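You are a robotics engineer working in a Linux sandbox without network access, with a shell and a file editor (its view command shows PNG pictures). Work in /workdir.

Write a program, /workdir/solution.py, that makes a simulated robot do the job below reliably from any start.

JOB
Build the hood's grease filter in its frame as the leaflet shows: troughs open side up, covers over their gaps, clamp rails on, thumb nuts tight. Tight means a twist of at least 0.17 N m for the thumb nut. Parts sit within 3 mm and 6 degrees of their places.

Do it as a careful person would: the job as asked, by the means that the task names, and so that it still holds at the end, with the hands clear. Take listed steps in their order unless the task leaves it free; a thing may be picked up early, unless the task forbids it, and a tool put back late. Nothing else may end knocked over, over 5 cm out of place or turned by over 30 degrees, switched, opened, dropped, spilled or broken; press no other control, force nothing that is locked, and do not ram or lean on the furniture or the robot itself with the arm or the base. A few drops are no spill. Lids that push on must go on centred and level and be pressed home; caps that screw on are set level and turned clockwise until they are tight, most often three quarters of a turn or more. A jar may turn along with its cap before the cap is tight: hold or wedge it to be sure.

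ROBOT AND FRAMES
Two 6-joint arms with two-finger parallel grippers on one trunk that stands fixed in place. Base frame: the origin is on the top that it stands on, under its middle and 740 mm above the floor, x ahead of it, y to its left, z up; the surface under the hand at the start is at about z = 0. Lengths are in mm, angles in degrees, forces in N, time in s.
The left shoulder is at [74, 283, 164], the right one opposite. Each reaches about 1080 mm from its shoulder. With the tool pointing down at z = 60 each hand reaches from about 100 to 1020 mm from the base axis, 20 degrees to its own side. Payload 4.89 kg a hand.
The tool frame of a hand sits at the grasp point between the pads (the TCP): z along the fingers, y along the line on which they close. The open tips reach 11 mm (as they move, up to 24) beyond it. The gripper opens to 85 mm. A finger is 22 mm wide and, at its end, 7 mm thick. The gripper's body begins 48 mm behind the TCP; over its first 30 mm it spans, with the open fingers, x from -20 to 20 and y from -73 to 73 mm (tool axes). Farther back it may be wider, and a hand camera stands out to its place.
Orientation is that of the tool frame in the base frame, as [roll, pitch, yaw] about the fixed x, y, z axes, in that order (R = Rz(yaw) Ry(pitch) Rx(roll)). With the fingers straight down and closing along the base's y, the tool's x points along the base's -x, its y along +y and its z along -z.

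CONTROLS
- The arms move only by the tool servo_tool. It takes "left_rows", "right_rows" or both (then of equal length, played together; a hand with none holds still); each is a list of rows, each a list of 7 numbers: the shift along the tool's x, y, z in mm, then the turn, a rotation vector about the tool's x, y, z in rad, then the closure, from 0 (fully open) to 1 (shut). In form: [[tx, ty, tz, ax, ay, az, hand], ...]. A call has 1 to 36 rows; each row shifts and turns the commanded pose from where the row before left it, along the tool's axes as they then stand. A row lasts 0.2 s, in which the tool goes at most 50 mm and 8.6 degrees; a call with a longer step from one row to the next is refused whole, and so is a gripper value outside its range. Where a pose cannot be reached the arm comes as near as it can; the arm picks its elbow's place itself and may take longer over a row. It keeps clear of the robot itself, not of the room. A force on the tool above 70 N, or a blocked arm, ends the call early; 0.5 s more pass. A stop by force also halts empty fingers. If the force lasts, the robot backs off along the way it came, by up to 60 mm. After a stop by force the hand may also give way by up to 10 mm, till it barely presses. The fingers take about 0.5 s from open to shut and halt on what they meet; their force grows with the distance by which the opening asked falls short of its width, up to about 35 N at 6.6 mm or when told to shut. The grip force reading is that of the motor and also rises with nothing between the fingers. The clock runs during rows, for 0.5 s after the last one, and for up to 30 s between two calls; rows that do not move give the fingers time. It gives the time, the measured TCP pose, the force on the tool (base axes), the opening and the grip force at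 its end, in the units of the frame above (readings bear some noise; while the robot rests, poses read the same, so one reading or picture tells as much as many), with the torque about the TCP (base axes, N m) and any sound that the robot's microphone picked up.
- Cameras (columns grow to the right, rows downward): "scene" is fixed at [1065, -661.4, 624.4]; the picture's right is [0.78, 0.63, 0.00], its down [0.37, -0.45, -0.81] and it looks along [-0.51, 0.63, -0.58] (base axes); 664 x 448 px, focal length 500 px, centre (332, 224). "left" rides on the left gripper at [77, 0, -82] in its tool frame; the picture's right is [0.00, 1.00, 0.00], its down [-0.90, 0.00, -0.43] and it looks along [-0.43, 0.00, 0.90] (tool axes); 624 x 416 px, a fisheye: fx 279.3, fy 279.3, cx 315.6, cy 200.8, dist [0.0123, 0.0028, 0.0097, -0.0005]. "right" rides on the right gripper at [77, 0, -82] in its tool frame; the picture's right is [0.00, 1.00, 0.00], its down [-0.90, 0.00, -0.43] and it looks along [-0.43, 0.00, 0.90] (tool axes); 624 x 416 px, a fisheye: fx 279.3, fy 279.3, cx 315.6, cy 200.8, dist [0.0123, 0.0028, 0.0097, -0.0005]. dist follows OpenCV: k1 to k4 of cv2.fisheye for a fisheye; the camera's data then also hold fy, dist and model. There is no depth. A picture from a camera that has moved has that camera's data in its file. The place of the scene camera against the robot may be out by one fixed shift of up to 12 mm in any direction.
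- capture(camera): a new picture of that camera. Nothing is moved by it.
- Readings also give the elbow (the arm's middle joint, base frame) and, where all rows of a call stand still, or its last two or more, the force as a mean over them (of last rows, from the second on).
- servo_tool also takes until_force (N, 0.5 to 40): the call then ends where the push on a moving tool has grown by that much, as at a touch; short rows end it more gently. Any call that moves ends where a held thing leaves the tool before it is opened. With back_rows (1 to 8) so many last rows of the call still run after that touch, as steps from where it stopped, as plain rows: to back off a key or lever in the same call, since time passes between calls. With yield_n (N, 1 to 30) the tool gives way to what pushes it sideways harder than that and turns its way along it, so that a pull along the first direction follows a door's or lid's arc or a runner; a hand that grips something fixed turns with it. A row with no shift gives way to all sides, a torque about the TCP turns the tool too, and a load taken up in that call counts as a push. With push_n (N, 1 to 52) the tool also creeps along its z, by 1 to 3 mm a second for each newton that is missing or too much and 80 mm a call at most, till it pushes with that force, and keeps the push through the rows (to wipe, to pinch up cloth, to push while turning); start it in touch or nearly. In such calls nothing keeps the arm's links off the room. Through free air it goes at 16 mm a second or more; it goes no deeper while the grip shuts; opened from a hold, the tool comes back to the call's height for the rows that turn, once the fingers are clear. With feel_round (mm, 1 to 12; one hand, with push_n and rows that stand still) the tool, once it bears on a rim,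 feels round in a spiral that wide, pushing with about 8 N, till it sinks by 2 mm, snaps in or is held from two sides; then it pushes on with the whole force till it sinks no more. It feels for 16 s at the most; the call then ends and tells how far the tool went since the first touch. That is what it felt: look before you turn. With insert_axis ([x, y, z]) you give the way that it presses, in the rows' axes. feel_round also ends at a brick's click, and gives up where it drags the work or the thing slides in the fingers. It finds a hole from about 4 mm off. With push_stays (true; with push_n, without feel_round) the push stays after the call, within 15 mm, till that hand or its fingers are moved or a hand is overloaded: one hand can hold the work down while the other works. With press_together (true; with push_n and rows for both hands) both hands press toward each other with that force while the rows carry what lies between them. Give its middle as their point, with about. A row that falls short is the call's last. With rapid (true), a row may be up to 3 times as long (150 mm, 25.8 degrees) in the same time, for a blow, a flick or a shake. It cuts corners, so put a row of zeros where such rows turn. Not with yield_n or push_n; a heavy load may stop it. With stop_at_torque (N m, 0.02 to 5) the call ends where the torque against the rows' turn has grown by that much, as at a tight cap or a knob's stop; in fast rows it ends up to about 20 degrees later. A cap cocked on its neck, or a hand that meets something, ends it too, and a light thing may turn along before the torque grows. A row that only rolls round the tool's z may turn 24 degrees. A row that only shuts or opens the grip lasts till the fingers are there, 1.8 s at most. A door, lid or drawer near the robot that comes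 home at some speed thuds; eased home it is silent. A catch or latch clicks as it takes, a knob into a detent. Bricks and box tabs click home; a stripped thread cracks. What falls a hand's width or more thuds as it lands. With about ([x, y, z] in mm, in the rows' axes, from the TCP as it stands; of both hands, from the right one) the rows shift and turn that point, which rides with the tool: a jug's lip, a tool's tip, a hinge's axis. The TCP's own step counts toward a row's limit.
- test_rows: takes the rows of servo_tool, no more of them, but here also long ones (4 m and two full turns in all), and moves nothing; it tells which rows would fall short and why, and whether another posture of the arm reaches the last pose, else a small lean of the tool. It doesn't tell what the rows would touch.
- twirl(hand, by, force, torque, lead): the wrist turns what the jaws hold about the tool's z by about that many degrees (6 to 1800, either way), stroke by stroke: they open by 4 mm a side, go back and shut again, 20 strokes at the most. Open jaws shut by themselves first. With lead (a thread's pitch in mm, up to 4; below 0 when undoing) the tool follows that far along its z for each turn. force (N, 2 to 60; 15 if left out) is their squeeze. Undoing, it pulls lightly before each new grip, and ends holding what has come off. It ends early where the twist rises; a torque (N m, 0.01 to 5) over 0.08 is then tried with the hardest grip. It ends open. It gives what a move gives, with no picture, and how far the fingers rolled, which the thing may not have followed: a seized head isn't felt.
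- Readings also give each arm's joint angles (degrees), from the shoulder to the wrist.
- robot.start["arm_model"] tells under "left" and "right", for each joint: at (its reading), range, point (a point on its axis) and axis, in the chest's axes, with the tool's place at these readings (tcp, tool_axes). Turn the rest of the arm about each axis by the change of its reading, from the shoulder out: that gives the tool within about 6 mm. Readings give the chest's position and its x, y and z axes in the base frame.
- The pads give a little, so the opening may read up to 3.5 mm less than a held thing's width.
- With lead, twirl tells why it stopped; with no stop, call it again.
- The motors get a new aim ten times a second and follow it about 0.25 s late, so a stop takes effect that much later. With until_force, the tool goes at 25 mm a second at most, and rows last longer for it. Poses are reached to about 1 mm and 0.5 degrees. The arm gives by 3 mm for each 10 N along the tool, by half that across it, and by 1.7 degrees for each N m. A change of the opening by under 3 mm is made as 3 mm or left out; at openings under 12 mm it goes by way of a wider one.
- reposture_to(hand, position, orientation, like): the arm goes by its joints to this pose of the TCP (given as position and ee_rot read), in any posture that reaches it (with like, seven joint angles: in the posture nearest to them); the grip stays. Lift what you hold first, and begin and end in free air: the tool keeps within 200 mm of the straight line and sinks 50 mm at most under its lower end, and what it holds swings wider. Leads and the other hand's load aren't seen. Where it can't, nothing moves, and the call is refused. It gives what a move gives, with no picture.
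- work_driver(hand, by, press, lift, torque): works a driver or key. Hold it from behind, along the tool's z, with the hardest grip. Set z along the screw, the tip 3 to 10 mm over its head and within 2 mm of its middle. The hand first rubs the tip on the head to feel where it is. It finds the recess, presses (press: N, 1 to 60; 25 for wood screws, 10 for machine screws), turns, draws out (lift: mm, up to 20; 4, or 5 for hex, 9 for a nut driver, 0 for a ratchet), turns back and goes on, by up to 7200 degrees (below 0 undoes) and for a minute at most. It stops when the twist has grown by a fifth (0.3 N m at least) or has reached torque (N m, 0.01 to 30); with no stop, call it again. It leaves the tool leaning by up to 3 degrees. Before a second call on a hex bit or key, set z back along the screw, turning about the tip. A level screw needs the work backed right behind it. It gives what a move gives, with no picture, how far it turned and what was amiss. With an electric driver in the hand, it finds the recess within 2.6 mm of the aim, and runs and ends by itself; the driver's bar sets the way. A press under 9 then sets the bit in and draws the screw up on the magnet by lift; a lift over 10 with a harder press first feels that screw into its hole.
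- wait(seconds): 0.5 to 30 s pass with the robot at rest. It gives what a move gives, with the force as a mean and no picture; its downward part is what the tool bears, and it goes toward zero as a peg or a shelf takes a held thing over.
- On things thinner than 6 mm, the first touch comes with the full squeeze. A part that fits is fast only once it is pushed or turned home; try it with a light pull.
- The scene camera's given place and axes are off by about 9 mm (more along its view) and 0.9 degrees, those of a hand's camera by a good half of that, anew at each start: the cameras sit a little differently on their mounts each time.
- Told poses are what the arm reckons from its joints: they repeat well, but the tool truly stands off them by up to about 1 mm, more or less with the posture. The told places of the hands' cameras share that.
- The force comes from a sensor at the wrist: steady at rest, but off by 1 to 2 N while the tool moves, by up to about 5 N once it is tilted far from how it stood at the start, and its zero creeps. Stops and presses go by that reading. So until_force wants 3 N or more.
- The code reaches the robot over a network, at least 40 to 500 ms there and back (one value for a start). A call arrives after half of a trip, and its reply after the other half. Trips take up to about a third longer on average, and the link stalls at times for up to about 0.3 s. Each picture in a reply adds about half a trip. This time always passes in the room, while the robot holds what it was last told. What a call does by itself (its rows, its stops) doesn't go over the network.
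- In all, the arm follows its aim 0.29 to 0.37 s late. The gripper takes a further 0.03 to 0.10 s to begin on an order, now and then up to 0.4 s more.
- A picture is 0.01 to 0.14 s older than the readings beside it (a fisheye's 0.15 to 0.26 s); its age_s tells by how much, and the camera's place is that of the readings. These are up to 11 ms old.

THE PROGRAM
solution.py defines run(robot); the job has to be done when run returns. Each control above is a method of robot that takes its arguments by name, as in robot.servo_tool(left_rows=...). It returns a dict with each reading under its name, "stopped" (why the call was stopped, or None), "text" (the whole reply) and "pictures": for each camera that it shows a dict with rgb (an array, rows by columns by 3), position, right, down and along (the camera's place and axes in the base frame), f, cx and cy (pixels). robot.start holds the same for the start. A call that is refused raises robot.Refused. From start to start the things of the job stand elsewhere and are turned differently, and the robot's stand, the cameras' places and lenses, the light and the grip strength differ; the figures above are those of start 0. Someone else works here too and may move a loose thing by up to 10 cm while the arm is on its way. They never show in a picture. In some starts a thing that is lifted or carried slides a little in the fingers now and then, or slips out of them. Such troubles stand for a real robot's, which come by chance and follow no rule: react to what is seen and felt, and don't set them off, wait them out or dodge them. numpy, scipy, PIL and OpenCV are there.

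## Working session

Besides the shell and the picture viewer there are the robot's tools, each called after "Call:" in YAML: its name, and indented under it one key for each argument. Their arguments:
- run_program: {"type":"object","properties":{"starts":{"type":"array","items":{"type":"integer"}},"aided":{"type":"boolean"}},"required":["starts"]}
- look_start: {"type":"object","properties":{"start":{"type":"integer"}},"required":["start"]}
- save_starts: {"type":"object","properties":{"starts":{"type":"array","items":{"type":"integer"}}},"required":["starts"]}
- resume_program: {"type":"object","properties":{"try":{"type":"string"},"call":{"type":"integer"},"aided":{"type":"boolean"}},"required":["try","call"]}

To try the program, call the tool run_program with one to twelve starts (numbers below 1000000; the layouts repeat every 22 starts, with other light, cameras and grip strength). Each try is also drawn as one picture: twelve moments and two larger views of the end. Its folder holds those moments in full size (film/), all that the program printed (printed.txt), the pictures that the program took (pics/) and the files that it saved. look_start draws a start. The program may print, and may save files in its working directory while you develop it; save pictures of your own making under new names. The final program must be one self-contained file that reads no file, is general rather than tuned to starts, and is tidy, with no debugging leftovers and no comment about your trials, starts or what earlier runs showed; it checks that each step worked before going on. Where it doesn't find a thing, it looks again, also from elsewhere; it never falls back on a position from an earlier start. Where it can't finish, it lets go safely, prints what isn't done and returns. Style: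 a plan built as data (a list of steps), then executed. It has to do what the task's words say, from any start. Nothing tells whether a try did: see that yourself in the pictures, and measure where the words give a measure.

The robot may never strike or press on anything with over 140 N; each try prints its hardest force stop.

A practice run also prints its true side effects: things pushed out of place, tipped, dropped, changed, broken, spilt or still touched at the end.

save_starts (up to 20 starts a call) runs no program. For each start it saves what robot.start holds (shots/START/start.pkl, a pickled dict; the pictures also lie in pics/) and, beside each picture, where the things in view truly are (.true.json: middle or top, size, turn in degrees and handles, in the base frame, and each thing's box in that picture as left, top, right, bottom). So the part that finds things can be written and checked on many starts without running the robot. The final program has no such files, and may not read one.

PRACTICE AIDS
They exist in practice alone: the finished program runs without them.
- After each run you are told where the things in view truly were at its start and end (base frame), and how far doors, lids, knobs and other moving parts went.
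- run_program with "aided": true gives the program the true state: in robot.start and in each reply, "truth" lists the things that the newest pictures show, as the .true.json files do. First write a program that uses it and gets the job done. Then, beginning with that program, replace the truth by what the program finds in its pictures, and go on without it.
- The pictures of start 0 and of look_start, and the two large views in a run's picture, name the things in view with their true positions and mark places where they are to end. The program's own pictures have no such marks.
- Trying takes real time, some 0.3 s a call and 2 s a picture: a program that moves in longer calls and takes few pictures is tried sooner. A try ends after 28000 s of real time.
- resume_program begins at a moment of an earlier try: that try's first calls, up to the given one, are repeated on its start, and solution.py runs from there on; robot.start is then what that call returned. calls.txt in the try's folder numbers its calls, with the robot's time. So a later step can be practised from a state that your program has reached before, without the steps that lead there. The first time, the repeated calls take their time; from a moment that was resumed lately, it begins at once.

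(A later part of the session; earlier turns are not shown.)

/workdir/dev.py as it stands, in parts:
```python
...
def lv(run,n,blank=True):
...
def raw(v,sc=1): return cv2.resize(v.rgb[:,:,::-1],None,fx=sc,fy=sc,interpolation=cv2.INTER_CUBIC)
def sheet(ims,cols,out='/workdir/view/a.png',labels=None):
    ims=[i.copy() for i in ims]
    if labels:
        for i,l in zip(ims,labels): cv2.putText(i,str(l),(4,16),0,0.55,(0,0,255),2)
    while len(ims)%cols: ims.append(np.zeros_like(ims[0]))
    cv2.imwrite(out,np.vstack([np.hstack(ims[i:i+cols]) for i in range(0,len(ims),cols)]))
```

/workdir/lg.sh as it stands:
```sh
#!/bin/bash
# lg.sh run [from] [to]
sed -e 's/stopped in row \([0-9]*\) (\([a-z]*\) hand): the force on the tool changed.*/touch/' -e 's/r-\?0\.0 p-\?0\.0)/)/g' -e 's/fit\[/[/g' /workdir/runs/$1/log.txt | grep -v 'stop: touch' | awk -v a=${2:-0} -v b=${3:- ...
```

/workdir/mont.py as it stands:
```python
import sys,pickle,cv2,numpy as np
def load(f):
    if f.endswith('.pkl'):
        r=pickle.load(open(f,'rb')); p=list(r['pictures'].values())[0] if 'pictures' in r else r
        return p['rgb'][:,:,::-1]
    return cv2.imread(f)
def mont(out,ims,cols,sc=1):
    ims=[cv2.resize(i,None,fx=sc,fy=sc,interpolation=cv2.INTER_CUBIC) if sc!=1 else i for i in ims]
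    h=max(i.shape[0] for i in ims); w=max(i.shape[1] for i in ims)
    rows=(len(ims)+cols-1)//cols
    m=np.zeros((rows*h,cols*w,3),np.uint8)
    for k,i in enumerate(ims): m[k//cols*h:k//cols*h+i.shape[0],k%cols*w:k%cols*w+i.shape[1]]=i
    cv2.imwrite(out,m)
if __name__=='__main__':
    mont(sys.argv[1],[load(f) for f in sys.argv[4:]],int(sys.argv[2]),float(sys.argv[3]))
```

```bash
cd /workdir && sed -n 330,610p src/d_job.py; cat src/dev_tail.txt; cat x_catch.py
```

```text
    def grip_on(self, arm, kind, bar):
        """Turns the bar's pose end for end if it is better gripped so; returns the opening for that."""
        def merit(choice):
            tool = bar.pose @ turn(z=choice[0]) @ kind.grip
            return arm.ease(tool) + 4 * min(self.room(tool, choice[1]), 4) + 0.2 * choice[1]

        angle, opening = max(((angle, opening) for angle in (0, 180) for opening in kind.openings), key=merit)
        bar.pose = bar.pose @ turn(z=angle)
        return opening

    def inspect_bar(self, kind, bar, side):
        """Sees from close by how a bar lies; returns the free seat that it lies in, if any."""
        in_frame = overlap(bar, self.frame)
        tools = [levelled(bar.pose) @ turn(z=angle) @ turn(y=-kind.peer * in_frame) @ shift(z=75) @ kind.grip
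                 for angle in (0, 180)]
        arm = self.handiest(tools, side)
        arm.travel(max(tools, key=arm.ease), height=95 if in_frame else 115, opening=kind.openings[0])
        view = arm.look()
        if in_frame:
            self.refit_frame([view], [bar])
        fit = fit_bar(kind.shape, bar.pose, [view], self.loose + [self.frame])
        note("bar", fit, fit.pose, inv(self.frame.pose) @ fit.pose)
        if not fit.holds(0.55 if in_frame else 0.45) or not colours_agree(kind.shape, fit.pose, view):
            raise Trouble(f"no {kind.shape.name} lies where one was seen")
        bar.pose = resting(fit.pose, (kind.seats[0][2, 3], 32) if in_frame else (0, BOARD))
        seat = self.seat_under(kind, fit.pose, 3.2)
        if seat is not None:
            off = inv(self.frame.pose @ seat) @ fit.pose
            if off[2, 3] < kind.proud and abs(off[0, 0]) > np.cos(np.radians(2)) and tilt(off) < 5:
                return seat
        return None

    def route(self, kind, bar):
        """The arm that moves the bar next, the seat that it takes it to, and the seat that it is meant for.

        A seat that the arm on the bars' side cannot reach is filled first, by way of one that both reach.
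        """
        def ease(side, pose):
            return max(self.arms[side].ease(pose @ turn(z=angle) @ kind.grip) for angle in (0, 180))

        def merit(choice):
            side, seat = choice
            worst = min(ease(side, bar.pose), ease(side, self.frame.pose @ seat))
            return (worst > (OUT_OF_REACH if side == kind.side else -10), seat is goal, side == kind.side, worst)

        beyond = [seat for seat in self.free[kind] if ease(kind.side, self.frame.pose @ seat) == OUT_OF_REACH]
        under = self.seat_under(kind, bar.pose, 25)
        goal = (beyond + ([] if under is None else [under]) + self.free[kind])[0]
        return *max(((side, seat) for side in self.arms for seat in self.free[kind]), key=merit), goal

    def lay_bar(self, kind):
        bar, side = self.seek(kind), kind.side
        for _ in range(5):
            lies_in = self.inspect_bar(kind, bar, side)
            side, seat, goal = self.route(kind, bar)
            if lies_in is goal:
                self.touch(bar)
                return self.build_in(kind, goal, inv(self.frame.pose) @ bar.pose)
            arm = self.use(side)
            opening = self.grip_on(arm, kind, bar)
            self.take(arm, kind, bar, kind.grip, opening)
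            seat = max((seat @ turn(z=angle) for angle in (0, 180)), key=lambda seat: sum(
                arm.ease(self.frame.pose @ seat @ shift(x) @ kind.grip) for x in (0, kind.aside[0] + 20)))
            self.set_in(arm, kind, seat, seat[2, 3])
            bar.pose = self.frame.pose @ seat
            arm.let_go(kind.release)
            arm.move(shift(z=30) @ arm.pose, stride=15)
        raise Trouble(f"the {kind.shape.name} does not stay in its seat")

    # thumb nuts

    def refit_stud(self, seat, views):
        """Shifts the frame so that this stud is just where it shows."""
        pose = self.frame.pose @ shift(*seat[:2, 3])
        fit = refine(STUD, pose, views, (1.5, 1.5, 0.05, 0.02, 0.02, 0.02), (4, 3, 2, 1.5))
        note("stud", fit, inv(pose) @ fit.pose)
        if fit.share > 0.4 and gap(fit.pose, pose) < 2.5:
            self.frame.pose = shift(*(fit.pose - pose)[:2, 3]) @ self.frame.pose

    def inspect_nut(self, arm, nut):
        """Looks at a nut from two sides to see where and which way up it lies; returns the views."""
        place = nut.middle
        pairs = [[tool_at((*place[:2], 105), yaw + step) for step in (0, side)]
                 for yaw in range(0, 360, 40) for side in (80, -80)]
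        views, spots = [], []
        for tool in max(pairs, key=lambda pair: 1.5 * arm.ease(pair[0]) + arm.ease(pair[1])):
            arm.travel(tool, height=105, opening=NUTS.openings[0])
            views.append(arm.look())
            seen = [spot.middle for spot in find_nuts(views[-1], place, 60, place[2])]
            if not seen:
                raise Trouble("no thumb nut lies where one was seen")
            spots.append(min(seen, key=lambda spot: norm(spot - (spots[0] if spots else place))))
        wheel, off = meeting(views, spots)
        fit = fit_nut(views, wheel, [self.frame]) if off < 6 else None
        note("nut", wheel, off, fit, fit and fit.pose)
        if fit is None:
            raise Trouble("no thumb nut lies where one was seen")
        nut.pose = resting(shift(*fit.pose[:3, 3]) if tilt(fit.pose) < 4 else fit.pose, (0, BOARD))
        return views

    def nut_grip(self, arm, nut, grips, view):
        """The best of these grips (the tool's pose on the nut, a bonus), and the opening for it."""
        def merit(choice):
            (grip, bonus), opening = choice
            tool = nut.pose @ grip
            tips = apply(tool, np.vstack([halfway(corners[corners[:, 2] > 0]) for corners in hand_boxes(opening)[:5:4]]))
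            low = tips[tips[:, 2] < BOARD + 1] * [1, 1, 0] + [0, 0, BOARD]
            on_board = len(low) > 0 and green(view.sample(view.project(low))[0]).any()
            return arm.ease(tool) + 4 * min(self.room(tool, opening), 5) + 0.5 * opening + bonus - 15 * on_board

        (grip, _), opening = max(((grip, opening) for grip in grips for opening in NUTS.openings), key=merit)
        return grip, opening

    def bare_spot(self, arm):
        for name in ("side", "far", "near"):
            spot = free_board(self.look_from(arm, lookouts(arm)[name]), (500, 320 * arm.sign), 200)
            if spot is not None:
                return spot
        raise Trouble("there is no room to turn a thumb nut over")

    def turn_up(self, arm, nut, view, spot):
        """Takes a fallen nut across its wheel, tips it towards upright and sets it down on the spot."""
        wheel, lean, floor = apply(nut.pose, [0, 0, WHEEL]), tilt(nut.pose), nut.corners[:, 2].min()
        grips = []
        for towards in range(0, 360, 30) if lean > 165 else [heading(nut.pose[:3, 2])]:
            for pitch in np.array([1, 0.5, 0]) * min(30, 0.4 * lean):
                tool = tool_at(wheel, towards + 180) @ turn(y=-pitch) @ shift(z=6 - fingertip(NUTS.width))
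                lowest = apply(tool, hand_boxes(NUTS.width)[0])[:, 2].min()
                grips.append((inv(nut.pose) @ shift(z=max(0, floor + 1.2 - lowest)) @ tool, 0.4 * pitch))
        grip, opening = self.nut_grip(arm, nut, grips, view)
        self.take(arm, NUTS, nut, grip, opening)
        pitch = min(50, lean - (180 - tilt(arm.pose)))
        wheel = apply(arm.load.pose, [0, 0, WHEEL])
        tool = max((tool_at(spot + [0, 0, 13], yaw) @ turn(y=pitch) @ shift(*-wheel) for yaw in range(0, 360, 30)),
                   key=arm.ease)
        self.set_down(arm, tool, 36)
        nut.pose = shift(*spot)
        self.touch(nut)

    def regrip(self, arm, seat, turned):
        """Takes the nut afresh, with the wrist rolled back for a full stroke; returns the twist read before that."""
        arm.set_opening(NUTS.release)
        arm.roll(-STROKE - arm.rolled, 23.5)
        place = self.frame.pose @ seat @ shift(z=max(0, ON_STUD - seat[2, 3] - turned / 360)) @ NUTS.grip
        arm.align(tool_at(place[:3, 3], yaw_and_swing(arm.pose)[0]), within=0.8)
        unloaded = arm.twist
        arm.set_opening(NUTS.squeeze)
        if abs(arm.width - NUTS.width) > 2.5:
            raise Trouble("the thumb nut is not on its stud")
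        return unloaded

    def tighten(self, arm, seat, turned):
        """Runs the nut down in quick strokes, then tightens it by small steps till the twist is reached."""
        while turned < THREAD + 1100:
            rate = 23.5 if turned < THREAD - 400 else 12
            angle, stopped = arm.roll(STROKE - arm.rolled, rate, lead=1.0, stop_at_torque=0.15)
            turned += angle
            note("stroke", turned, stopped, arm.reading("wrist_force"), arm.reading("wrist_torque"), arm.width)
            unloaded = self.regrip(arm, seat, turned)
            for _ in range(15 if stopped else 0):
                turned += arm.roll(3.5, 4)[0]
                note("step", turned, arm.twist - unloaded)
                if abs(arm.twist - unloaded) > TIGHT:
                    arm.set_opening(NUTS.release)
                    return arm.move(shift(z=30) @ arm.pose, stride=15)
        raise Trouble("the thumb nut does not come tight")

    def screw_on(self, kind):
        nut = self.seek(kind)
        arm = self.handiest([tool_at((*nut.middle[:2], 40), yaw) for yaw in (0, 90, 180, 270)], kind.side)
        views, spot = self.inspect_nut(arm, nut), None
        for _ in range(4):
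            if tilt(nut.pose) > 20:
                spot = self.bare_spot(arm) if spot is None else spot
                self.turn_up(arm, nut, views[-1], spot)
                views = self.inspect_nut(arm, nut)
        if tilt(nut.pose) > 20:
            raise Trouble("the thumb nut does not stay upright")
        seat = self.seat_under(kind, nut.pose, 4)
        if seat is None:
            grip, opening = self.nut_grip(arm, nut, [(turn(z=a) @ kind.grip, 0) for a in range(0, 360, 20)], views[-1])
            nut.pose = nut.pose @ grip @ inv(kind.grip)
            self.take(arm, kind, nut, kind.grip, opening)
            seat = max(self.free[kind], key=lambda seat: arm.sign * (self.frame.pose @ seat)[1, 3])
            start = arm.rolled_back(tool_at(apply(self.frame.pose @ seat, [0, 0, 35])), STROKE - 10)
            yaw = heading((inv(self.frame.pose) @ start)[:3, 0])
            self.set_in(arm, kind, seat @ turn(z=yaw), ON_STUD)
            arm.load, turned = None, 0.0
            if tilt(arm.pose) < 178.5:
                self.regrip(arm, seat, turned)
        else:
            self.touch(nut)
            self.frame.pose = shift(*(nut.pose - self.frame.pose @ seat)[:2, 3]) @ self.frame.pose
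            turned = 360 * np.clip(ON_STUD - nut.pose[2, 3], 0, 6)
            arm.travel(nut.pose @ kind.grip @ shift(z=-APPROACH), opening=kind.openings[0])
            arm.feel_towards(nut.pose @ kind.grip)
            self.regrip(arm, seat, turned)
        self.tighten(arm, seat, turned)
        self.inspect_nut(arm, nut)
        local = inv(self.frame.pose) @ nut.pose
        note("final nut", local)
        if gap(local, seat) > 3 or tilt(local) > 6:
            raise Trouble("the thumb nut is not down on its rail")
        self.build_in(kind, seat, seat)

    # carrying out the plan

    def free_hands(self):
        """Puts back what a hand holds, and lifts the hands off the work."""
        for arm in self.arms.values():
            if arm.load:
                if arm.pose[2, 3] < 100:
                    arm.move(shift(z=25) @ arm.pose, stride=15)
                self.set_down(arm, arm.load.taken_at, arm.load.width + 8)
            elif arm.pose[2, 3] < 100:
                if arm.reading("grip_force") > 10:
                    arm.set_opening(arm.width + 8)
                arm.move(shift(z=105 - arm.pose[2, 3]) @ arm.pose, stride=20)

    def attempt(self, step, tries=10):
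        for trial in range(tries):
            self.target = self.handled = None
            try:
                if trial:
                    self.free_hands()
                    if step.subject in self.free:
                        self.look_again(step.subject)
                step.action(self, step.subject)
                note("DONE", step.name)
                return True
            except (Trouble, self.robot.Refused) as trouble:
                print(f"{step.name}: {trouble}")
                note("TROUBLE", str(trouble))
                if self.target is not None:
                    self.failures.append(self.target)
                for place in (self.handled, getattr(trouble, "place", None)):
                    self.stray = self.stray if place is None else place
        return False

    def withdraw(self):
        for action in [self.free_hands] + [lambda arm=arm: self.park(arm) for arm in self.arms.values()]:
            try:
                action()
            except (Trouble, self.robot.Refused) as trouble:
                print(f"withdrawing: {trouble}")


@dataclass(frozen=True)
class Step:
    name: str
    action: object
    subject: object


def steps(action, kind):
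    return [Step(f"{kind.shape.name} {number + 1}", action, kind) for number in range(len(kind.seats))]


PLAN = [
    Step("survey by the left hand", Job.survey, "left"),
    Step("look at the leaflet", Job.locate_leaflet, "left"),
    Step("survey by the right hand", Job.survey, "right"),
    *steps(Job.lay_bar, TROUGHS),
    *steps(Job.lay_bar, COVERS),
    *steps(Job.lay_bar, RAILS),
    Step("second look at the leaflet", Job.locate_leaflet, "right"),
    *steps(Job.screw_on, NUTS),
]


def run(robot):
    job = Job(robot)
    for index, step in enumerate(PLAN):
        if not job.attempt(step):
            print("Not done:", ", ".join(step.name for step in PLAN[index:]))
            break
    job.withdraw()


# ---- development only
import os, pickle, time, json
_LOG = open("log.txt", "w")
_STATE = {"n": 0, "pic": 0, "clock": 0}
def _fmt(x):
    if isinstance(x, Fit): return "fit[%.2f %.2f %.2f]" % (x.lengthwise, x.crosswise, x.share)
    if isinstance(x, Thing): return "%s%s%.2f" % (x.shape.name[:5], _fmt(x.pose), x.sure)
    if isinstance(x, np.ndarray) and x.shape == (4, 4):
        return "(%.1f %.1f %.1f y%.1f r%.1f p%.1f)" % (*x[:3, 3], *Rotation.from_matrix(x[:3, :3]).as_euler("ZYX", degrees=True)[[0, 2, 1]])
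    if isinstance(x, np.ndarray): return str(np.round(x, 2).tolist())
    if isinstance(x, float): return "%.2f" % x
    return str(x)
def note(*a):
    print("c%d p%d t%.0f" % (_STATE["n"], _STATE["pic"], _STATE["clock"]), *map(_fmt, a), file=_LOG, flush=True)
    if a[0] == "DONE":
        j = _STATE["job"]
        pickle.dump(dict(step=a[1], mounts={k: v.mount for k, v in j.arms.items()}, closure={k: v.closure for k, v in j.arms.items()}, frame=j.frame.pose, leaflet=j.leaflet and j.leaflet.pose,
                         built=[(t.shape.name, t.pose) for t in j.built], loose=[(t.shape.name, t.pose, t.sure) for t in j.loose]), open("state_%d.pkl" % _STATE["n"], "wb"))
RESUME = None
def _restore(j):
    global PLAN
    st = pickle.load(open(RESUME, "rb")); K = {k.shape.name: k for k in j.free}
    _STATE["n"] = int(RESUME.split("_")[-1][:-4])
    j.frame = Thing(FRAME, st["frame"])
    if st["leaflet"] is not None: j.leaflet = Thing(LEAFLET, st["leaflet"])
    for k, a in j.arms.items(): a.mount, a.closure, a.leaflet = st["mounts"][k], st["closure"][k], st["leaflet"]
    for n, p in st["built"]: j.build_in(K[n], j.seat_under(K[n], j.frame.pose @ p, 10), p)
    j.loose = [Thing(K[n].shape, p, s) for n, p, s in st["loose"]]
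    PLAN = PLAN[[s.name for s in PLAN].index(st["step"]) + 1:]
def curve(arm):
    pass
class _Robot:
    def __init__(s, r):
        s.r, s.start, s.Refused = r, dict(r.start), r.Refused
        if RESUME and "arm_model" not in s.start: s.start["arm_model"] = pickle.load(open(os.path.dirname(RESUME) + "/model.pkl", "rb"))
        pickle.dump(s.start["arm_model"], open("model.pkl", "wb"))
    def __getattr__(s, name):
        def call(**k):
            out = getattr(s.r, name)(**k)
            _STATE["n"] += 1; _STATE["clock"] = out.get("clock", _STATE["clock"])
            if out.get("stopped") and "torque grew" not in out["stopped"] and "push" not in out["stopped"][:90]: note("  stop:", out["stopped"][:200])
            for l in out.get("text", "").split("\n"):
                if "sound" in l or "hear" in l or "thud" in l or "crack" in l: note("  text:", l[:200])
            if name == "capture":
                _STATE["pic"] += 1
                _STATE["last"] = out
            return out
        return call
_look = Arm.look
def _devlook(self):
    v = _look(self)
    out = _STATE["last"]; p = dict(out["pictures"][self.side]); rgb = p.pop("rgb")
    job = _STATE["job"]
    pickle.dump(dict(pic=p, png=cv2.imencode(".png", np.asarray(rgb))[1], side=self.side, mount=self.mount, tool=self.pose, width=self.width, truth=out.get("truth"),
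                     load=self.load and (self.load.shape.name, self.load.pose), frame=job.frame and job.frame.pose,
                     built=[(t.shape.name, t.pose) for t in job.built], loose=[(t.shape.name, t.pose) for t in job.loose]), open("v%03d.pkl" % _STATE["pic"], "wb"))
    return v
Arm.look = _devlook
_init = Job.__init__
def _devinit(self, robot):
    _init(self, robot); _STATE["job"] = self
    if RESUME: _restore(self)
Job.__init__ = _devinit
_run = run
def run(robot):
    cv2.setNumThreads(1)
    t = time.time()
    try: _run(_Robot(robot))
    finally: note("END real %.0f cpu %.0f" % (time.time() - t, time.process_time()))
_set_in = Job.set_in
_DONE = set()
def _catch(self, arm, kind, seat, rest):
    global RETRIES
    if kind is TROUGHS and len(self.built) == 1 and not _DONE:
        _DONE.add(1); keep = RETRIES
        d = 2.6 if int(self.frame.pose[1, 3] // 10) % 2 else -2.6
        RETRIES = [(d, 0)]; note("INJECT", d)
        try: _set_in(self, arm, kind, seat, rest)
        except Trouble as t:
            if "does not go" not in str(t): raise
            arm.feel_towards(shift(z=-13) @ arm.pose)
        finally: RETRIES = keep
    else: _set_in(self, arm, kind, seat, rest)
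Job.set_in = _catch
```

```bash
cd /workdir && nproc && free -g | head -2 && ls runs | tr '\n' ' ' && echo && grep -l "has left" runs/*/log.txt; for f in $(grep -l "has left" runs/*/log.txt); do echo == $f; grep -n -B3 -A2 "has left" $f | cut -c1-170; done; cat dev.py; cat t21.py
```

```text
2
               total        used        free      shared  buff/cache   available
Mem:               3           0           3           0           0           3
002_start1 003_start0 005_start0 006_start0 007_start14 007_start18 007_start6 007_start9 008_start0 008_start10 008_start11 008_start12 008_start15 008_start3 008_start5 008_start8 009_start0 009_start22 009_start44 009_start66 010_start0 010_start22 010_start44 010_start66 011_start88 011_start91 011_start94 011_start97 012_start12 012_start21 012_start5 012_start6 013_start115 013_start118 013_start121 013_start122 013_start125 013_start131 
runs/011_start91/log.txt
runs/013_start115/log.txt
runs/013_start118/log.txt
runs/013_start121/log.txt
runs/013_start125/log.txt
runs/013_start131/log.txt
== runs/011_start91/log.txt
7-c20 p9 t40 pre fit[0.76 0.45 0.72] (-0.7 -0.4 -0.0 y-0.0 r0.0 p0.0)
8-c25 p9 t46 grip 0.45 40.00
9-c27 p9 t49   stop: stopped in row 4 (right hand): the held thing left the tool; the commanded pose is now the measured one
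10:c27 p9 t49 TROUBLE the trough has left the right hand
11-c30 p10 t53 scan troug(544.9 30.2 7.9 y84.9 r7.4 p0.1)0.65 troug(563.2 262.1 29.5 y91.0 r-10.8 p1.5)0.55 troug(532.9 -97.3 7.4 y85.9 r10.1 p-0.2)0.45
12-c32 p11 t56 scan troug(504.6 -293.9 8.3 y90.1 r-0.3 p-0.0)0.86 troug(440.2 -293.9 8.1 y90.2 r0.2 p-0.0)0.83 troug(374.1 -294.0 9.5 y90.0 r0.2 p-0.0)0.78 troug(570.5 -2
== runs/013_start115/log.txt
169-c361 p80 t686 pre fit[0.54 0.40 0.44] (1.4 -0.3 0.0 y-0.0 r-0.0 p0.0)
170-c366 p80 t694 grip 0.24 24.70
171-c367 p80 t696   stop: stopped in row 3 (right hand): the held thing left the tool; the commanded pose is now the measured one
172:c367 p80 t696 TROUBLE the thumb nut has left the right hand
173-c370 p81 t700 scan thumb(685.8 -287.1 4.5 y0.0 r0.0 p0.0)1.00 thumb(685.8 -150.6 4.5 y0.0 r0.0 p0.0)1.00 thumb(390.3 -20.1 4.5 y0.0 r0.0 p0.0)0.90
174-c372 p82 t703 scan thumb(420.0 -330.9 4.5 y0.0 r0.0 p0.0)1.00 thumb(684.0 -290.4 4.5 y0.0 r0.0 p0.0)1.00 thumb(684.0 -149.4 4.5 y0.0 r0.0 p0.0)1.00 thumb(402.0 -17.4 
== runs/013_start118/log.txt
284-c637 p105 t1036 pre fit[0.95 0.94 0.94] (-0.4 -0.4 -0.0 y-0.0 r0.0 p-0.0)
285-c642 p105 t1043 grip 0.75 24.30
286-c643 p105 t1045   stop: stopped in row 3 (right hand): the held thing left the tool; the commanded pose is now the measured one
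287:c643 p105 t1045 TROUBLE the thumb nut has left the right hand
288-c646 p106 t1048 scan
289-c648 p107 t1052 scan
== runs/013_start121/log.txt
41-c92 p24 t164 pre fit[0.82 0.50 0.79] (0.2 -0.0 0.0 y-0.0 r-0.0 p0.0)
42-c96 p24 t170 grip 1.23 40.00
43-c98 p24 t174   stop: stopped in row 7 (right hand): the held thing left the tool; the commanded pose is now the measured one
44:c98 p24 t174 TROUBLE the trough has left the right hand
45-c101 p25 t179 scan troug(571.5 -196.2 9.2 y90.1 r-0.8 p-0.1)0.83 troug(399.2 -68.5 31.3 y92.9 r0.1 p0.1)0.81
46-c103 p26 t183 scan troug(511.3 110.9 28.2 y90.0 r0.0 p0.3)0.85 troug(538.3 108.1 31.9 y89.8 r-1.8 p0.3)0.82 troug(400.4 -67.7 30.5 y88.1 r-0.4 p-0.3)0.69
== runs/013_start125/log.txt
210-c465 p103 t797 pre fit[0.29 0.39 0.36] (1.1 -0.4 0.0 y-0.0 r-0.0 p-0.0)
211-c470 p103 t805 grip 0.46 24.50
212-c472 p103 t808   stop: stopped in row 4 (right hand): the held thing left the tool; the commanded pose is now the measured one
213:c472 p103 t808 TROUBLE the thumb nut has left the right hand
214-c474 p104 t810 scan thumb(567.2 -104.2 4.5 y0.0 r0.0 p0.0)0.94
215-c476 p105 t813 scan thumb(641.5 -404.6 4.5 y0.0 r0.0 p0.0)0.98 thumb(563.5 -427.1 4.5 y0.0 r0.0 p0.0)0.92 thumb(566.5 -89.6 4.5 y0.0 r0.0 p0.0)0.88 thumb(389.5 -386.6
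--
228-c508 p112 t863 pre fit[0.91 0.67 0.74] (0.7 0.1 -0.0 y-0.0 r0.0 p0.0)
229-c513 p112 t870 grip 0.68 24.80
230-c515 p112 t875   stop: stopped in row 14 (right hand): the held thing left the tool; the commanded pose is now the measured one
231:c515 p112 t875 TROUBLE the thumb nut has left the right hand
232-c517 p113 t880 scan
233-c519 p114 t883 scan thumb(640.5 -403.8 4.5 y0.0 r0.0 p0.0)0.91 thumb(388.5 -385.8 4.5 y0.0 r0.0 p0.0)0.88 thumb(562.5 -426.3 4.5 y0.0 r0.0 p0.0)0.88
== runs/013_start131/log.txt
213-c500 p110 t791 pre fit[0.44 0.59 0.55] (-0.3 0.3 0.0 y0.0 r-0.0 p0.0)
214-c505 p110 t797 grip 0.54 23.50
215-c507 p110 t801   stop: stopped in row 10 (right hand): the held thing left the tool; the commanded pose is now the measured one
216:c507 p110 t801 TROUBLE the thumb nut has left the right hand
217-c513 p113 t808 scan thumb(632.6 -403.3 4.5 y0.0 r0.0 p0.0)1.00 thumb(673.1 -271.3 4.5 y0.0 r0.0 p0.0)1.00 thumb(532.1 -209.8 4.5 y0.0 r0.0 p0.0)0.63
218-c515 p114 t811 scan thumb(632.2 -406.2 4.5 y0.0 r0.0 p0.0)1.00 thumb(674.2 -274.2 4.5 y0.0 r0.0 p0.0)0.99 thumb(531.7 -220.2 4.5 y0.0 r0.0 p0.0)0.71
import sys,glob,json,pickle,time,os
src=''.join(open(f).read() for f in sorted(glob.glob('/workdir/src/[a-z]_*.py')))
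exec(compile(src,'sol','exec'))
np.set_printoptions(suppress=True,linewidth=200,precision=2)
from mont import mont
NOM=np.eye(4);NOM[:3,:3]=np.array([[0,1,0],[-.9027,0,-.4304],[-.4304,0,.9027]]).T;NOM[:3,3]=77,0,-81.8
def mkview(pic,mount=np.eye(4),width=85):
    v=View(pic,mount,np.eye(4),width); return View(pic,mount,v.told@inv(NOM),width)
def pk(f,mount=np.eye(4),width=None):
    r=pickle.load(open(f,'rb')); h,p=list(r['pictures'].items())[0]
    v=mkview(p,mount,width or r.get(h+'_width',85)); v.truth=r.get('truth',[]); v.hand=h; return v
def draw(v,things,sc=2,crop=None,mask=False,others=()):
    im=v.image.clip(0,255).astype(np.uint8)[:,:,::-1].copy()
    if mask: im[v.clear==0,0]=140
    im=cv2.resize(im,None,fx=sc,fy=sc,interpolation=cv2.INTER_CUBIC)
    for k,t in enumerate(things):
        P,_=v.visible(t.shape,inv(v.pose)@t.pose,[o for o in list(things)+list(others) if o is not t])
        if len(P):
          for u in (v.project(apply(t.pose,P))+.5)*sc-.5: cv2.circle(im,(int(round(u[0])),int(round(u[1]))),0 if sc>3 else 1,[(0,0,255),(255,0,0),(255,0,255),(0,160,0)][k%4],-1)
    return im if crop is None else im[max(0,crop[1]*sc):crop[3]*sc,max(0,crop[0]*sc):crop[2]*sc]
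def show(p): return '(%.1f %.1f %.1f yaw %.1f tilt %.1f)'%(*p[:3,3],heading(p[:3,0]),tilt(p))
def truth(s):
    T={}
    for f in glob.glob(f'/workdir/shots/{s%22}/pics/*.true.json'):
        t=json.load(open(f)); t=t if isinstance(t,list) else t.get('things',t)
        for x in t:
            if 'centre' in x: T[(x['name'],tuple(x['centre']))]=x
    return list(T.values())
RUNS={int(d.split('start')[1]):d for d in sorted(glob.glob('/workdir/runs/00[78]_*'))}
SH={s.name:s for s in (FRAME,TROUGH,COVER,RAIL,NUT)}
def lv(run,n,blank=True):
    d=pickle.load(open(glob.glob(f'/workdir/runs/{run}')[0]+'/v%03d.pkl'%n,'rb')); p=dict(d['pic']); p['rgb']=cv2.imdecode(d['png'],1)
    v=View(p,np.eye(4) if d['mount'] is None else d['mount'],d['tool'],d['width']); v.d=d; v.rgb=p['rgb']; v.truth=d['truth'] or []
    sh=FRAME
    for nme,q in d['built']: sh=sh.holding(SH[nme],q)
    v.frame=None if d['frame'] is None else Thing(sh,d['frame'])
    v.held=d['load'] and Thing(SH[d['load'][0]],d['tool']@d['load'][1])
    v.loose=[Thing(SH[a],b) for a,b in d['loose']]
    return v
def raw(v,sc=1): return cv2.resize(v.rgb[:,:,::-1],None,fx=sc,fy=sc,interpolation=cv2.INTER_CUBIC)
def sheet(ims,cols,out='/workdir/view/a.png',labels=None):
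    ims=[i.copy() for i in ims]
    if labels:
        for i,l in zip(ims,labels): cv2.putText(i,str(l),(4,16),0,0.55,(0,0,255),2)
    while len(ims)%cols: ims.append(np.zeros_like(ims[0]))
    cv2.imwrite(out,np.vstack([np.hstack(ims[i:i+cols]) for i in range(0,len(ims),cols)]))
from dev import *
import re
def poseof(txt):
    m=[float(x) for x in re.findall(r'-?\d+\.?\d*',txt)]
    return shift(*m[:3])@turn(z=m[3])@turn(y=m[5])@turn(x=m[4])
def events(pat,tag):
    for run in sorted(glob.glob('runs/'+pat)):
        for l in open(run+'/log.txt'):
            w=l.split()
            if len(w)>3 and w[3]==tag: yield os.path.basename(run),int(w[1][1:]),l,re.findall(r'\([^)]*\)',l)
def kind_of(v):
    nb=len(v.d['built']); return TROUGHS if nb<4 else COVERS if nb<7 else RAILS if nb<9 else NUTS
if __name__=='__main__':
  for run,n,l,ps in events('01[13]_*','bar'):
    v=lv(run,n); k=kind_of(v); pose=poseof(ps[0])
    if float(l.split()[6][:-1])<0.55: continue
    colours, clear = v.sample(v.project(apply(pose, k.shape.steel)))
    red, green_, blue = np.log(colours[clear] + 8).T
    steel = (red - green_ > -0.13) & (red - blue < 0.27)
    h=np.median(v.sample(v.project(apply(pose, RAIL.black)))[0].max(1))
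    if k is RAILS or steel.mean()<0.9 or not colours_agree(k.shape,pose,v): print(run,n,k.shape.name,'%.2f'%steel.mean(),np.median(red-green_).round(2),np.median(red-blue).round(2),int(h),int(np.median(colours.max(1))),colours_agree(k.shape,pose,v))
```

```bash
cd /workdir && ls runs/013_start121 | grep -v "^v[0-9]" | tr '\n' ' '; echo; cat t7.py | head -40; cat t18.py
```

```text
calls.txt film film.png log.txt model.pkl pics printed.txt solution.py state_16.pkl state_40.pkl state_7.pkl state_87.pkl state_9.pkl 
from dev import *
class R: pass
st=pickle.load(open('shots/6/start.pkl','rb')); r=R(); r.start=st
A={s:Arm(r,s,dict(st)) for s in ('left','right')}
def P(x,z=None):
    c=x['centre']; return shift(c[0],c[1],x['foot_top_z'][0] if z is None else z)@turn(z=x['yaw'])
def layout(s):
    out={}
    for x in truth(s): out.setdefault(x['name'],[]).append(x)
    lf=out.get('leaflet'); L=None
    if lf:
        x=lf[0]; yaw=(x['yaw']%180); L=shift(*x['centre'][:2],0)@turn(z=yaw)@shift(0,-85,0)
    return out,L
if __name__=='__main__':
  for s in range(22):
    out,L=layout(s); F=P(out['filter frame'][0],0)
    for a in A.values(): a.leaflet=L
    def q(a,t):
        x=A[a].angles_for(t); return (np.nan,np.nan) if x is None else (x[0],A[a].leaflet_room(x))
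    txt='L%d %s'%(s, 'no leaflet' if L is None else 'lf(%.0f %.0f %.0f)'%(L[0,3],L[1,3],heading(L[:3,0])))
    txt+=' | railpick '+' '.join('%.0f'%max(q('left',P(x)@turn(z=a)@RAILS.grip)[1] for a in (0,180)) for x in out['clamp rail'])
    txt+=' | trpick %.0f'%min(max(q('right',P(x)@turn(z=a)@TROUGHS.grip)[1] for a in (0,180)) for x in out['baffle trough'])
    txt+=' | cov q1 '+' '.join('%.1f/%.0f'%min(q('left',F@se@turn(z=a)@COVERS.grip) for a in (0,180)) for se in COVERS.seats)
    txt+=' | rail L '+' '.join('%.1f/%.0f'%min(q('left',F@se@turn(z=a)@RAILS.grip) for a in (0,180)) for se in RAILS.seats)
    txt+=' R '+' '.join('%.0f/%.0f'%min(q('right',F@se@turn(z=a)@RAILS.grip) for a in (0,180)) for se in RAILS.seats)
    txt+=' | studs R '+' '.join('%.0f/%.0f'%q('right',tool_at(apply(F@se,[0,0,26]))) for se in NUTS.seats)
    print(txt)
from t7 import *
import dev
def note(*a): print('   ',a[0],*[('%s %s %.2f'%(x.shape.name,show(x.pose),x.sure) if isinstance(x,Thing) else '') for x in a[1:]])
dev.note=note
for run in sorted(glob.glob('runs/011_*')):
    for l in open(run+'/log.txt'):
        w=l.split()
        if len(w)>3 and w[3]=='scan':
            v=lv(os.path.basename(run),int(w[1][1:])); j=Job(r); j.frame=v.frame; j.built=[Thing(SH[n],p) for n,p in v.d['built']]
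            nb=len(j.built); kind=TROUGHS if nb<4 else COVERS if nb<7 else RAILS if nb<9 else None
            if kind is None: continue
            j.stray=np.zeros(3)
            print(run,w[1],kind.shape.name,nb,v.d['tool'][:3,3]); j.scan(kind,v)
```

```bash
cd /workdir && W=150 ./lg.sh 013_start115 150 175; echo; W=150 ./lg.sh 013_start121 38 75; tail -qn1 runs/013_*/log.txt runs/012_*/log.txt runs/011_*/log.txt runs/010_*/log.txt
```

```text
c151 p39 t282 bar [0.74 1.00 0.81] (504.4 415.8 11.0 y90.1 ) (309.5 -24.6 10.4 y-1.1 )
c153 p40 t285 pre [0.61 1.00 0.67] (0.1 -0.2 -0.0 y-0.0 )
c155 p40 t289 grip 0.68 40.10
c158 p41 t296 held [0.65 1.00 0.73] (-0.5 0.5 0.0 y-0.3 r-0.0 p2.3)
c158 p41 t296 frame [0.71 0.59 0.62] (0.8 -0.3 0.2 y0.1 )
c160 p42 t299 frame [0.89 0.63 0.71] (-0.4 0.1 -0.0 y-0.1 )
c164 p42 t307 set -1.91 [-0.1, -0.5, 2.4] [0.35, 0.06, 0.04]
c169 p43 t313 frame [0.74 0.73 0.73] (-0.1 -0.2 -0.1 y-0.0 )
c169 p43 t313 bar [0.89 0.94 0.90] (487.2 106.4 15.5 y-88.7 ) (0.2 -0.7 14.9 y-179.8 )
c169 p43 t313 DONE cover 2
c171 p44 t317 bar [0.91 0.97 0.92] (365.3 386.6 8.8 y93.1 ) (282.8 115.8 8.1 y2.0 )
c173 p45 t321 pre [0.86 1.00 0.88] (-0.1 -0.3 -0.0 y0.1 )

c40 p13 t82 frame [0.83 0.83 0.83] (-0.8 -0.7 -0.0 y0.1 )
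c40 p13 t82 bar [0.97 1.00 0.97] (585.2 108.7 4.9 y-89.9 ) (0.2 -89.8 4.4 y-179.9 )
c40 p13 t82 DONE trough 1
c43 p14 t88 bar [0.98 1.00 0.98] (505.4 -196.0 9.0 y90.0 ) (-304.5 -10.0 8.5 y-0.0 )
c45 p15 t91 pre [0.86 0.65 0.84] (0.1 -0.0 0.0 y-0.0 )
c50 p15 t99 grip 1.03 40.00
c51 p15 t100 INJECT -2.60
c53 p16 t104 held [0.78 1.00 0.79] (-0.4 -1.5 0.8 y0.0 r-1.0 p1.0)
c53 p16 t104 frame [0.83 0.76 0.78] (0.3 -0.1 0.1 y0.0 )
c55 p17 t106 frame [0.84 0.72 0.76] (0.4 0.0 0.1 y-0.0 )
c59 p17 t113 set 11.32 [-0.5, 0.2, 0.9] [0.13, -0.08, 0.03]
c66 p18 t123 frame [0.82 0.78 0.79] (-0.6 0.3 -0.3 y-0.1 )
c66 p18 t123 bar [0.95 1.00 0.95] (524.7 102.0 13.6 y90.0 r-0.2 p6.3) (-6.5 -29.5 13.2 y0.1 r-0.2 p6.3)
c69 p19 t128 pre [0.60 0.52 0.60] (2.7 -0.6 0.0 y0.1 )
c73 p19 t135 grip 0.50 40.00
c923 p183 t1696 END real 12522 cpu 72
c780 p124 t1279 END real 9759 cpu 50
c200 p59 t369 END real 1132 cpu 38
c316 p105 t560 END real 1906 cpu 52
c721 p147 t1205 END real 8228 cpu 57
c873 p186 t1289 END real 9959 cpu 73
c35 p15 t63 END real 240 cpu 5
c36 p16 t65 END real 246 cpu 6
c36 p16 t83 END real 283 cpu 6
c35 p15 t62 END real 231 cpu 5
c744 p129 t1148 END real 5241 cpu 39
c285 p89 t423 END real 1574 cpu 50
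c265 p63 t406 END real 1615 cpu 28
c283 p76 t404 END real 1621 cpu 38tail: cannot open 'runs/010_*/log.txt' for reading: No such file or directory
```

```bash
cd /workdir && cat lg.sh; sed -n 150,173p runs/013_start115/log.txt | cut -c1-150; echo; sed -n 41,66p runs/013_start121/log.txt | cut -c1-220
```

```text
#!/bin/bash
# lg.sh run [from] [to]
sed -e 's/stopped in row \([0-9]*\) (\([a-z]*\) hand): the force on the tool changed.*/touch/' -e 's/r-\?0\.0 p-\?0\.0)/)/g' -e 's/fit\[/[/g' /workdir/runs/$1/log.txt | grep -v 'stop: touch' | awk -v a=${2:-0} -v b=${3:-99999} '{c=substr($1,2)+0; if(c>=a&&c<=b)print}' | cut -c1-${W:-200}
c307 p67 t592 step 2187.00 0.29
c312 p68 t600 TROUBLE no thumb nut lies where one was seen
c315 p69 t607 scan thumb(685.3 -286.1 4.5 y0.0 r0.0 p0.0)1.00 thumb(686.8 -151.1 4.5 y0.0 r0.0 p0.0)1.00 thumb(391.3 -20.6 4.5 y0.0 r0.0 p0.0)0.87
c317 p70 t610 scan thumb(420.0 -330.9 4.5 y0.0 r0.0 p0.0)1.00 thumb(682.5 -291.9 4.5 y0.0 r0.0 p0.0)1.00 thumb(685.5 -149.4 4.5 y0.0 r0.0 p0.0)1.00 th
c321 p72 t617 nut [394.18, -16.51, 40.23] 0.62 fit[0.52 0.55 0.54] (393.6 -16.1 36.3 y0.0 r0.2 p1.3)
c329 p72 t633 stroke 1885.20 True [-1.4, -0.8, 0.3] [0.04, -0.15, -0.29] 23.30
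c334 p72 t640 step 1888.40 0.08
c335 p72 t642 step 1892.00 0.07
c336 p72 t643 step 1895.60 0.03
c337 p72 t645 step 1899.10 -0.08
c338 p72 t646 step 1902.70 -0.14
c339 p72 t647 step 1905.90 0.04
c340 p72 t648 step 1909.20 0.33
c347 p74 t659 nut [393.73, -15.81, 44.84] 0.58 fit[0.69 0.60 0.62] (393.7 -12.8 36.7 y-89.9 r2.8 p22.3)
c347 p74 t659 final nut (-117.7 94.8 36.7 y178.9 r2.8 p22.3)
c347 p74 t659 TROUBLE the thumb nut is not down on its rail
c350 p75 t665 scan thumb(684.3 -286.4 4.5 y0.0 r0.0 p0.0)1.00 thumb(685.8 -149.9 4.5 y0.0 r0.0 p0.0)1.00 thumb(391.8 -20.9 4.5 y0.0 r0.0 p0.0)0.85
c352 p76 t668 scan thumb(420.0 -330.1 4.5 y0.0 r0.0 p0.0)1.00 thumb(682.5 -291.1 4.5 y0.0 r0.0 p0.0)1.00 thumb(684.0 -148.6 4.5 y0.0 r0.0 p0.0)1.00 th
c356 p78 t675 nut [394.22, -15.68, 37.91] 0.62 fit[0.65 0.54 0.58] (397.1 -15.4 36.6 y180.0 r-1.3 p20.4)
c361 p80 t686 pre fit[0.54 0.40 0.44] (1.4 -0.3 0.0 y-0.0 r-0.0 p0.0)
c366 p80 t694 grip 0.24 24.70
c367 p80 t696   stop: stopped in row 3 (right hand): the held thing left the tool; the commanded pose is now the measured one
c367 p80 t696 TROUBLE the thumb nut has left the right hand
c370 p81 t700 scan thumb(685.8 -287.1 4.5 y0.0 r0.0 p0.0)1.00 thumb(685.8 -150.6 4.5 y0.0 r0.0 p0.0)1.00 thumb(390.3 -20.1 4.5 y0.0 r0.0 p0.0)0.90

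c92 p24 t164 pre fit[0.82 0.50 0.79] (0.2 -0.0 0.0 y-0.0 r-0.0 p0.0)
c96 p24 t170 grip 1.23 40.00
c98 p24 t174   stop: stopped in row 7 (right hand): the held thing left the tool; the commanded pose is now the measured one
c98 p24 t174 TROUBLE the trough has left the right hand
c101 p25 t179 scan troug(571.5 -196.2 9.2 y90.1 r-0.8 p-0.1)0.83 troug(399.2 -68.5 31.3 y92.9 r0.1 p0.1)0.81
c103 p26 t183 scan troug(511.3 110.9 28.2 y90.0 r0.0 p0.3)0.85 troug(538.3 108.1 31.9 y89.8 r-1.8 p0.3)0.82 troug(400.4 -67.7 30.5 y88.1 r-0.4 p-0.3)0.69
c105 p27 t188 frame fit[0.83 0.75 0.77] (0.4 0.4 0.2 y0.1 r0.0 p0.0)
c105 p27 t188 bar fit[0.31 0.95 0.35] (519.5 115.8 20.7 y91.9 r-0.0 p-0.0) (6.2 -24.8 20.5 y1.9 r-0.0 p-0.0)
c105 p27 t188 TROUBLE no trough lies where one was seen
c107 p28 t193 scan troug(571.4 -196.4 9.3 y90.2 r-1.0 p-0.1)0.84 troug(399.5 -68.5 31.8 y92.6 r0.2 p0.0)0.75
c109 p29 t197 scan troug(510.8 97.0 29.1 y90.3 r0.1 p-0.2)0.83 troug(538.5 108.0 31.7 y89.8 r-1.7 p0.2)0.76 troug(400.6 -68.3 30.3 y87.9 r-0.5 p-0.3)0.71
c111 p30 t202 frame fit[0.86 0.77 0.79] (0.9 0.4 0.2 y-0.0 r0.0 p0.0)
c111 p30 t202 bar fit[0.59 0.46 0.57] (546.2 109.9 29.0 y90.0 r-12.9 p0.4) (0.2 -51.5 28.8 y0.0 r-12.9 p0.4)
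c113 p31 t206 pre fit[0.33 0.64 0.36] (1.6 -1.4 0.0 y-0.2 r-0.0 p-0.0)
c118 p31 t214 grip 0.96 31.30
c119 p31 t215 TROUBLE the trough is not well in the fingers
c123 p32 t222 scan troug(463.2 191.5 28.9 y-0.1 r-0.0 p0.1)0.85 troug(571.3 -196.1 9.3 y90.0 r-1.0 p-0.1)0.83 troug(399.2 -68.2 31.9 y92.7 r0.1 p0.1)0.79 troug(510.2 108.5 31.4 y90.2 r0.1 p-0.3)0.67 troug(554.1 107.5 32.
c125 p33 t226 scan troug(604.4 109.2 11.0 y90.1 r14.5 p-0.1)0.69 troug(544.6 109.1 32.2 y90.1 r13.0 p-0.1)0.69 troug(397.7 -62.7 31.0 y94.8 r0.4 p-0.0)0.63 troug(469.7 201.3 25.5 y-0.2 r17.1 p0.4)0.59 troug(467.5 24.5 26
c127 p34 t231 frame fit[0.88 0.86 0.86] (-0.2 -0.2 0.2 y-0.0 r0.0 p0.0)
c127 p34 t231 bar fit[0.45 0.64 0.45] (609.6 110.6 11.8 y90.0 r-11.7 p-0.2) (1.9 -114.6 11.6 y0.1 r-11.7 p-0.2)
c127 p34 t231 TROUBLE no trough lies where one was seen
c129 p35 t236 scan troug(463.3 191.9 28.4 y-0.1 r-0.1 p0.1)0.89 troug(571.7 -196.4 8.4 y90.0 r-0.9 p-0.0)0.83 troug(399.1 -69.0 30.8 y92.9 r0.1 p-0.0)0.77 troug(546.7 107.8 31.0 y94.5 r12.4 p-0.5)0.58
c131 p36 t240 scan troug(544.7 109.4 32.8 y90.2 r13.1 p0.4)0.74 troug(397.6 -62.7 31.2 y94.7 r0.4 p-0.0)0.72 troug(465.2 199.1 8.1 y179.9 r11.5 p0.0)0.67 troug(463.1 25.6 29.6 y0.0 r12.2 p0.2)0.64
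c133 p37 t243 frame fit[0.86 0.80 0.81] (0.4 -0.3 0.2 y0.0 r0.0 p-0.0)
c133 p37 t243 bar fit[0.28 0.62 0.29] (465.1 25.5 26.1 y0.5 r16.1 p0.1) (-84.2 30.3 25.9 y-89.5 r16.1 p0.1)
c133 p37 t243 TROUBLE no trough lies where one was seen
```

```bash
cd /workdir && cat > t22.py <<'E'
from t21 import *
vs=[lv('013_start121',n) for n in (25,26)]
for v in vs:
    print(v.d['tool'][:3,3])
    for t in v.truth:
        if 'trough' in t['name']: print('  ',t['name'],t['centre'],t.get('yaw'),t.get('size'),t.get('foot_top_z'))
sheet([raw(v,2)[100:800,150:1100] for v in vs],2)
E
python3 t22.py; grep -n "^9[6-9]\|^10[01]" runs/013_start121/calls.txt | cut -c1-250
```

```text
[519.9  40.4 299.5]
   baffle trough [571.0, -195.0, 17.0] 90.0 [196.0, 40.0, 18.0] [8.0, 26.0]
   baffle trough [524.0, 111.0, 12.0] 90.0 [196.0, 40.0, 18.0] [3.0, 21.0]
   baffle trough [585.0, 110.0, 12.0] 90.0 [196.0, 40.0, 18.0] [3.0, 21.0]
   baffle trough [400.0, -86.0, 40.0] 91.0 [196.0, 40.0, 18.0] [8.0, 72.0]
   trough board [505.0, -195.0, 4.0] 90.0 [250.0, 330.0, 8.0] [0.0, 8.0]
[430.4  44.9 259.8]
   baffle trough [571.0, -195.0, 17.0] 90.0 [196.0, 40.0, 18.0] [8.0, 26.0]
   baffle trough [524.0, 111.0, 12.0] 90.0 [196.0, 40.0, 18.0] [3.0, 21.0]
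   baffle trough [585.0, 110.0, 12.0] 90.0 [196.0, 40.0, 18.0] [3.0, 21.0]
   baffle trough [400.0, -86.0, 40.0] 91.0 [196.0, 40.0, 18.0] [8.0, 72.0]
   trough board [505.0, -195.0, 4.0] 90.0 [250.0, 330.0, 8.0] [0.0, 8.0]
96:96 170.4 s servo_tool
97:97 171.9 s servo_tool
98:98 174.1 s servo_tool
99:99 175.3 s servo_tool
100:100 179.1 s servo_tool
101:101 179.3 s capture
```

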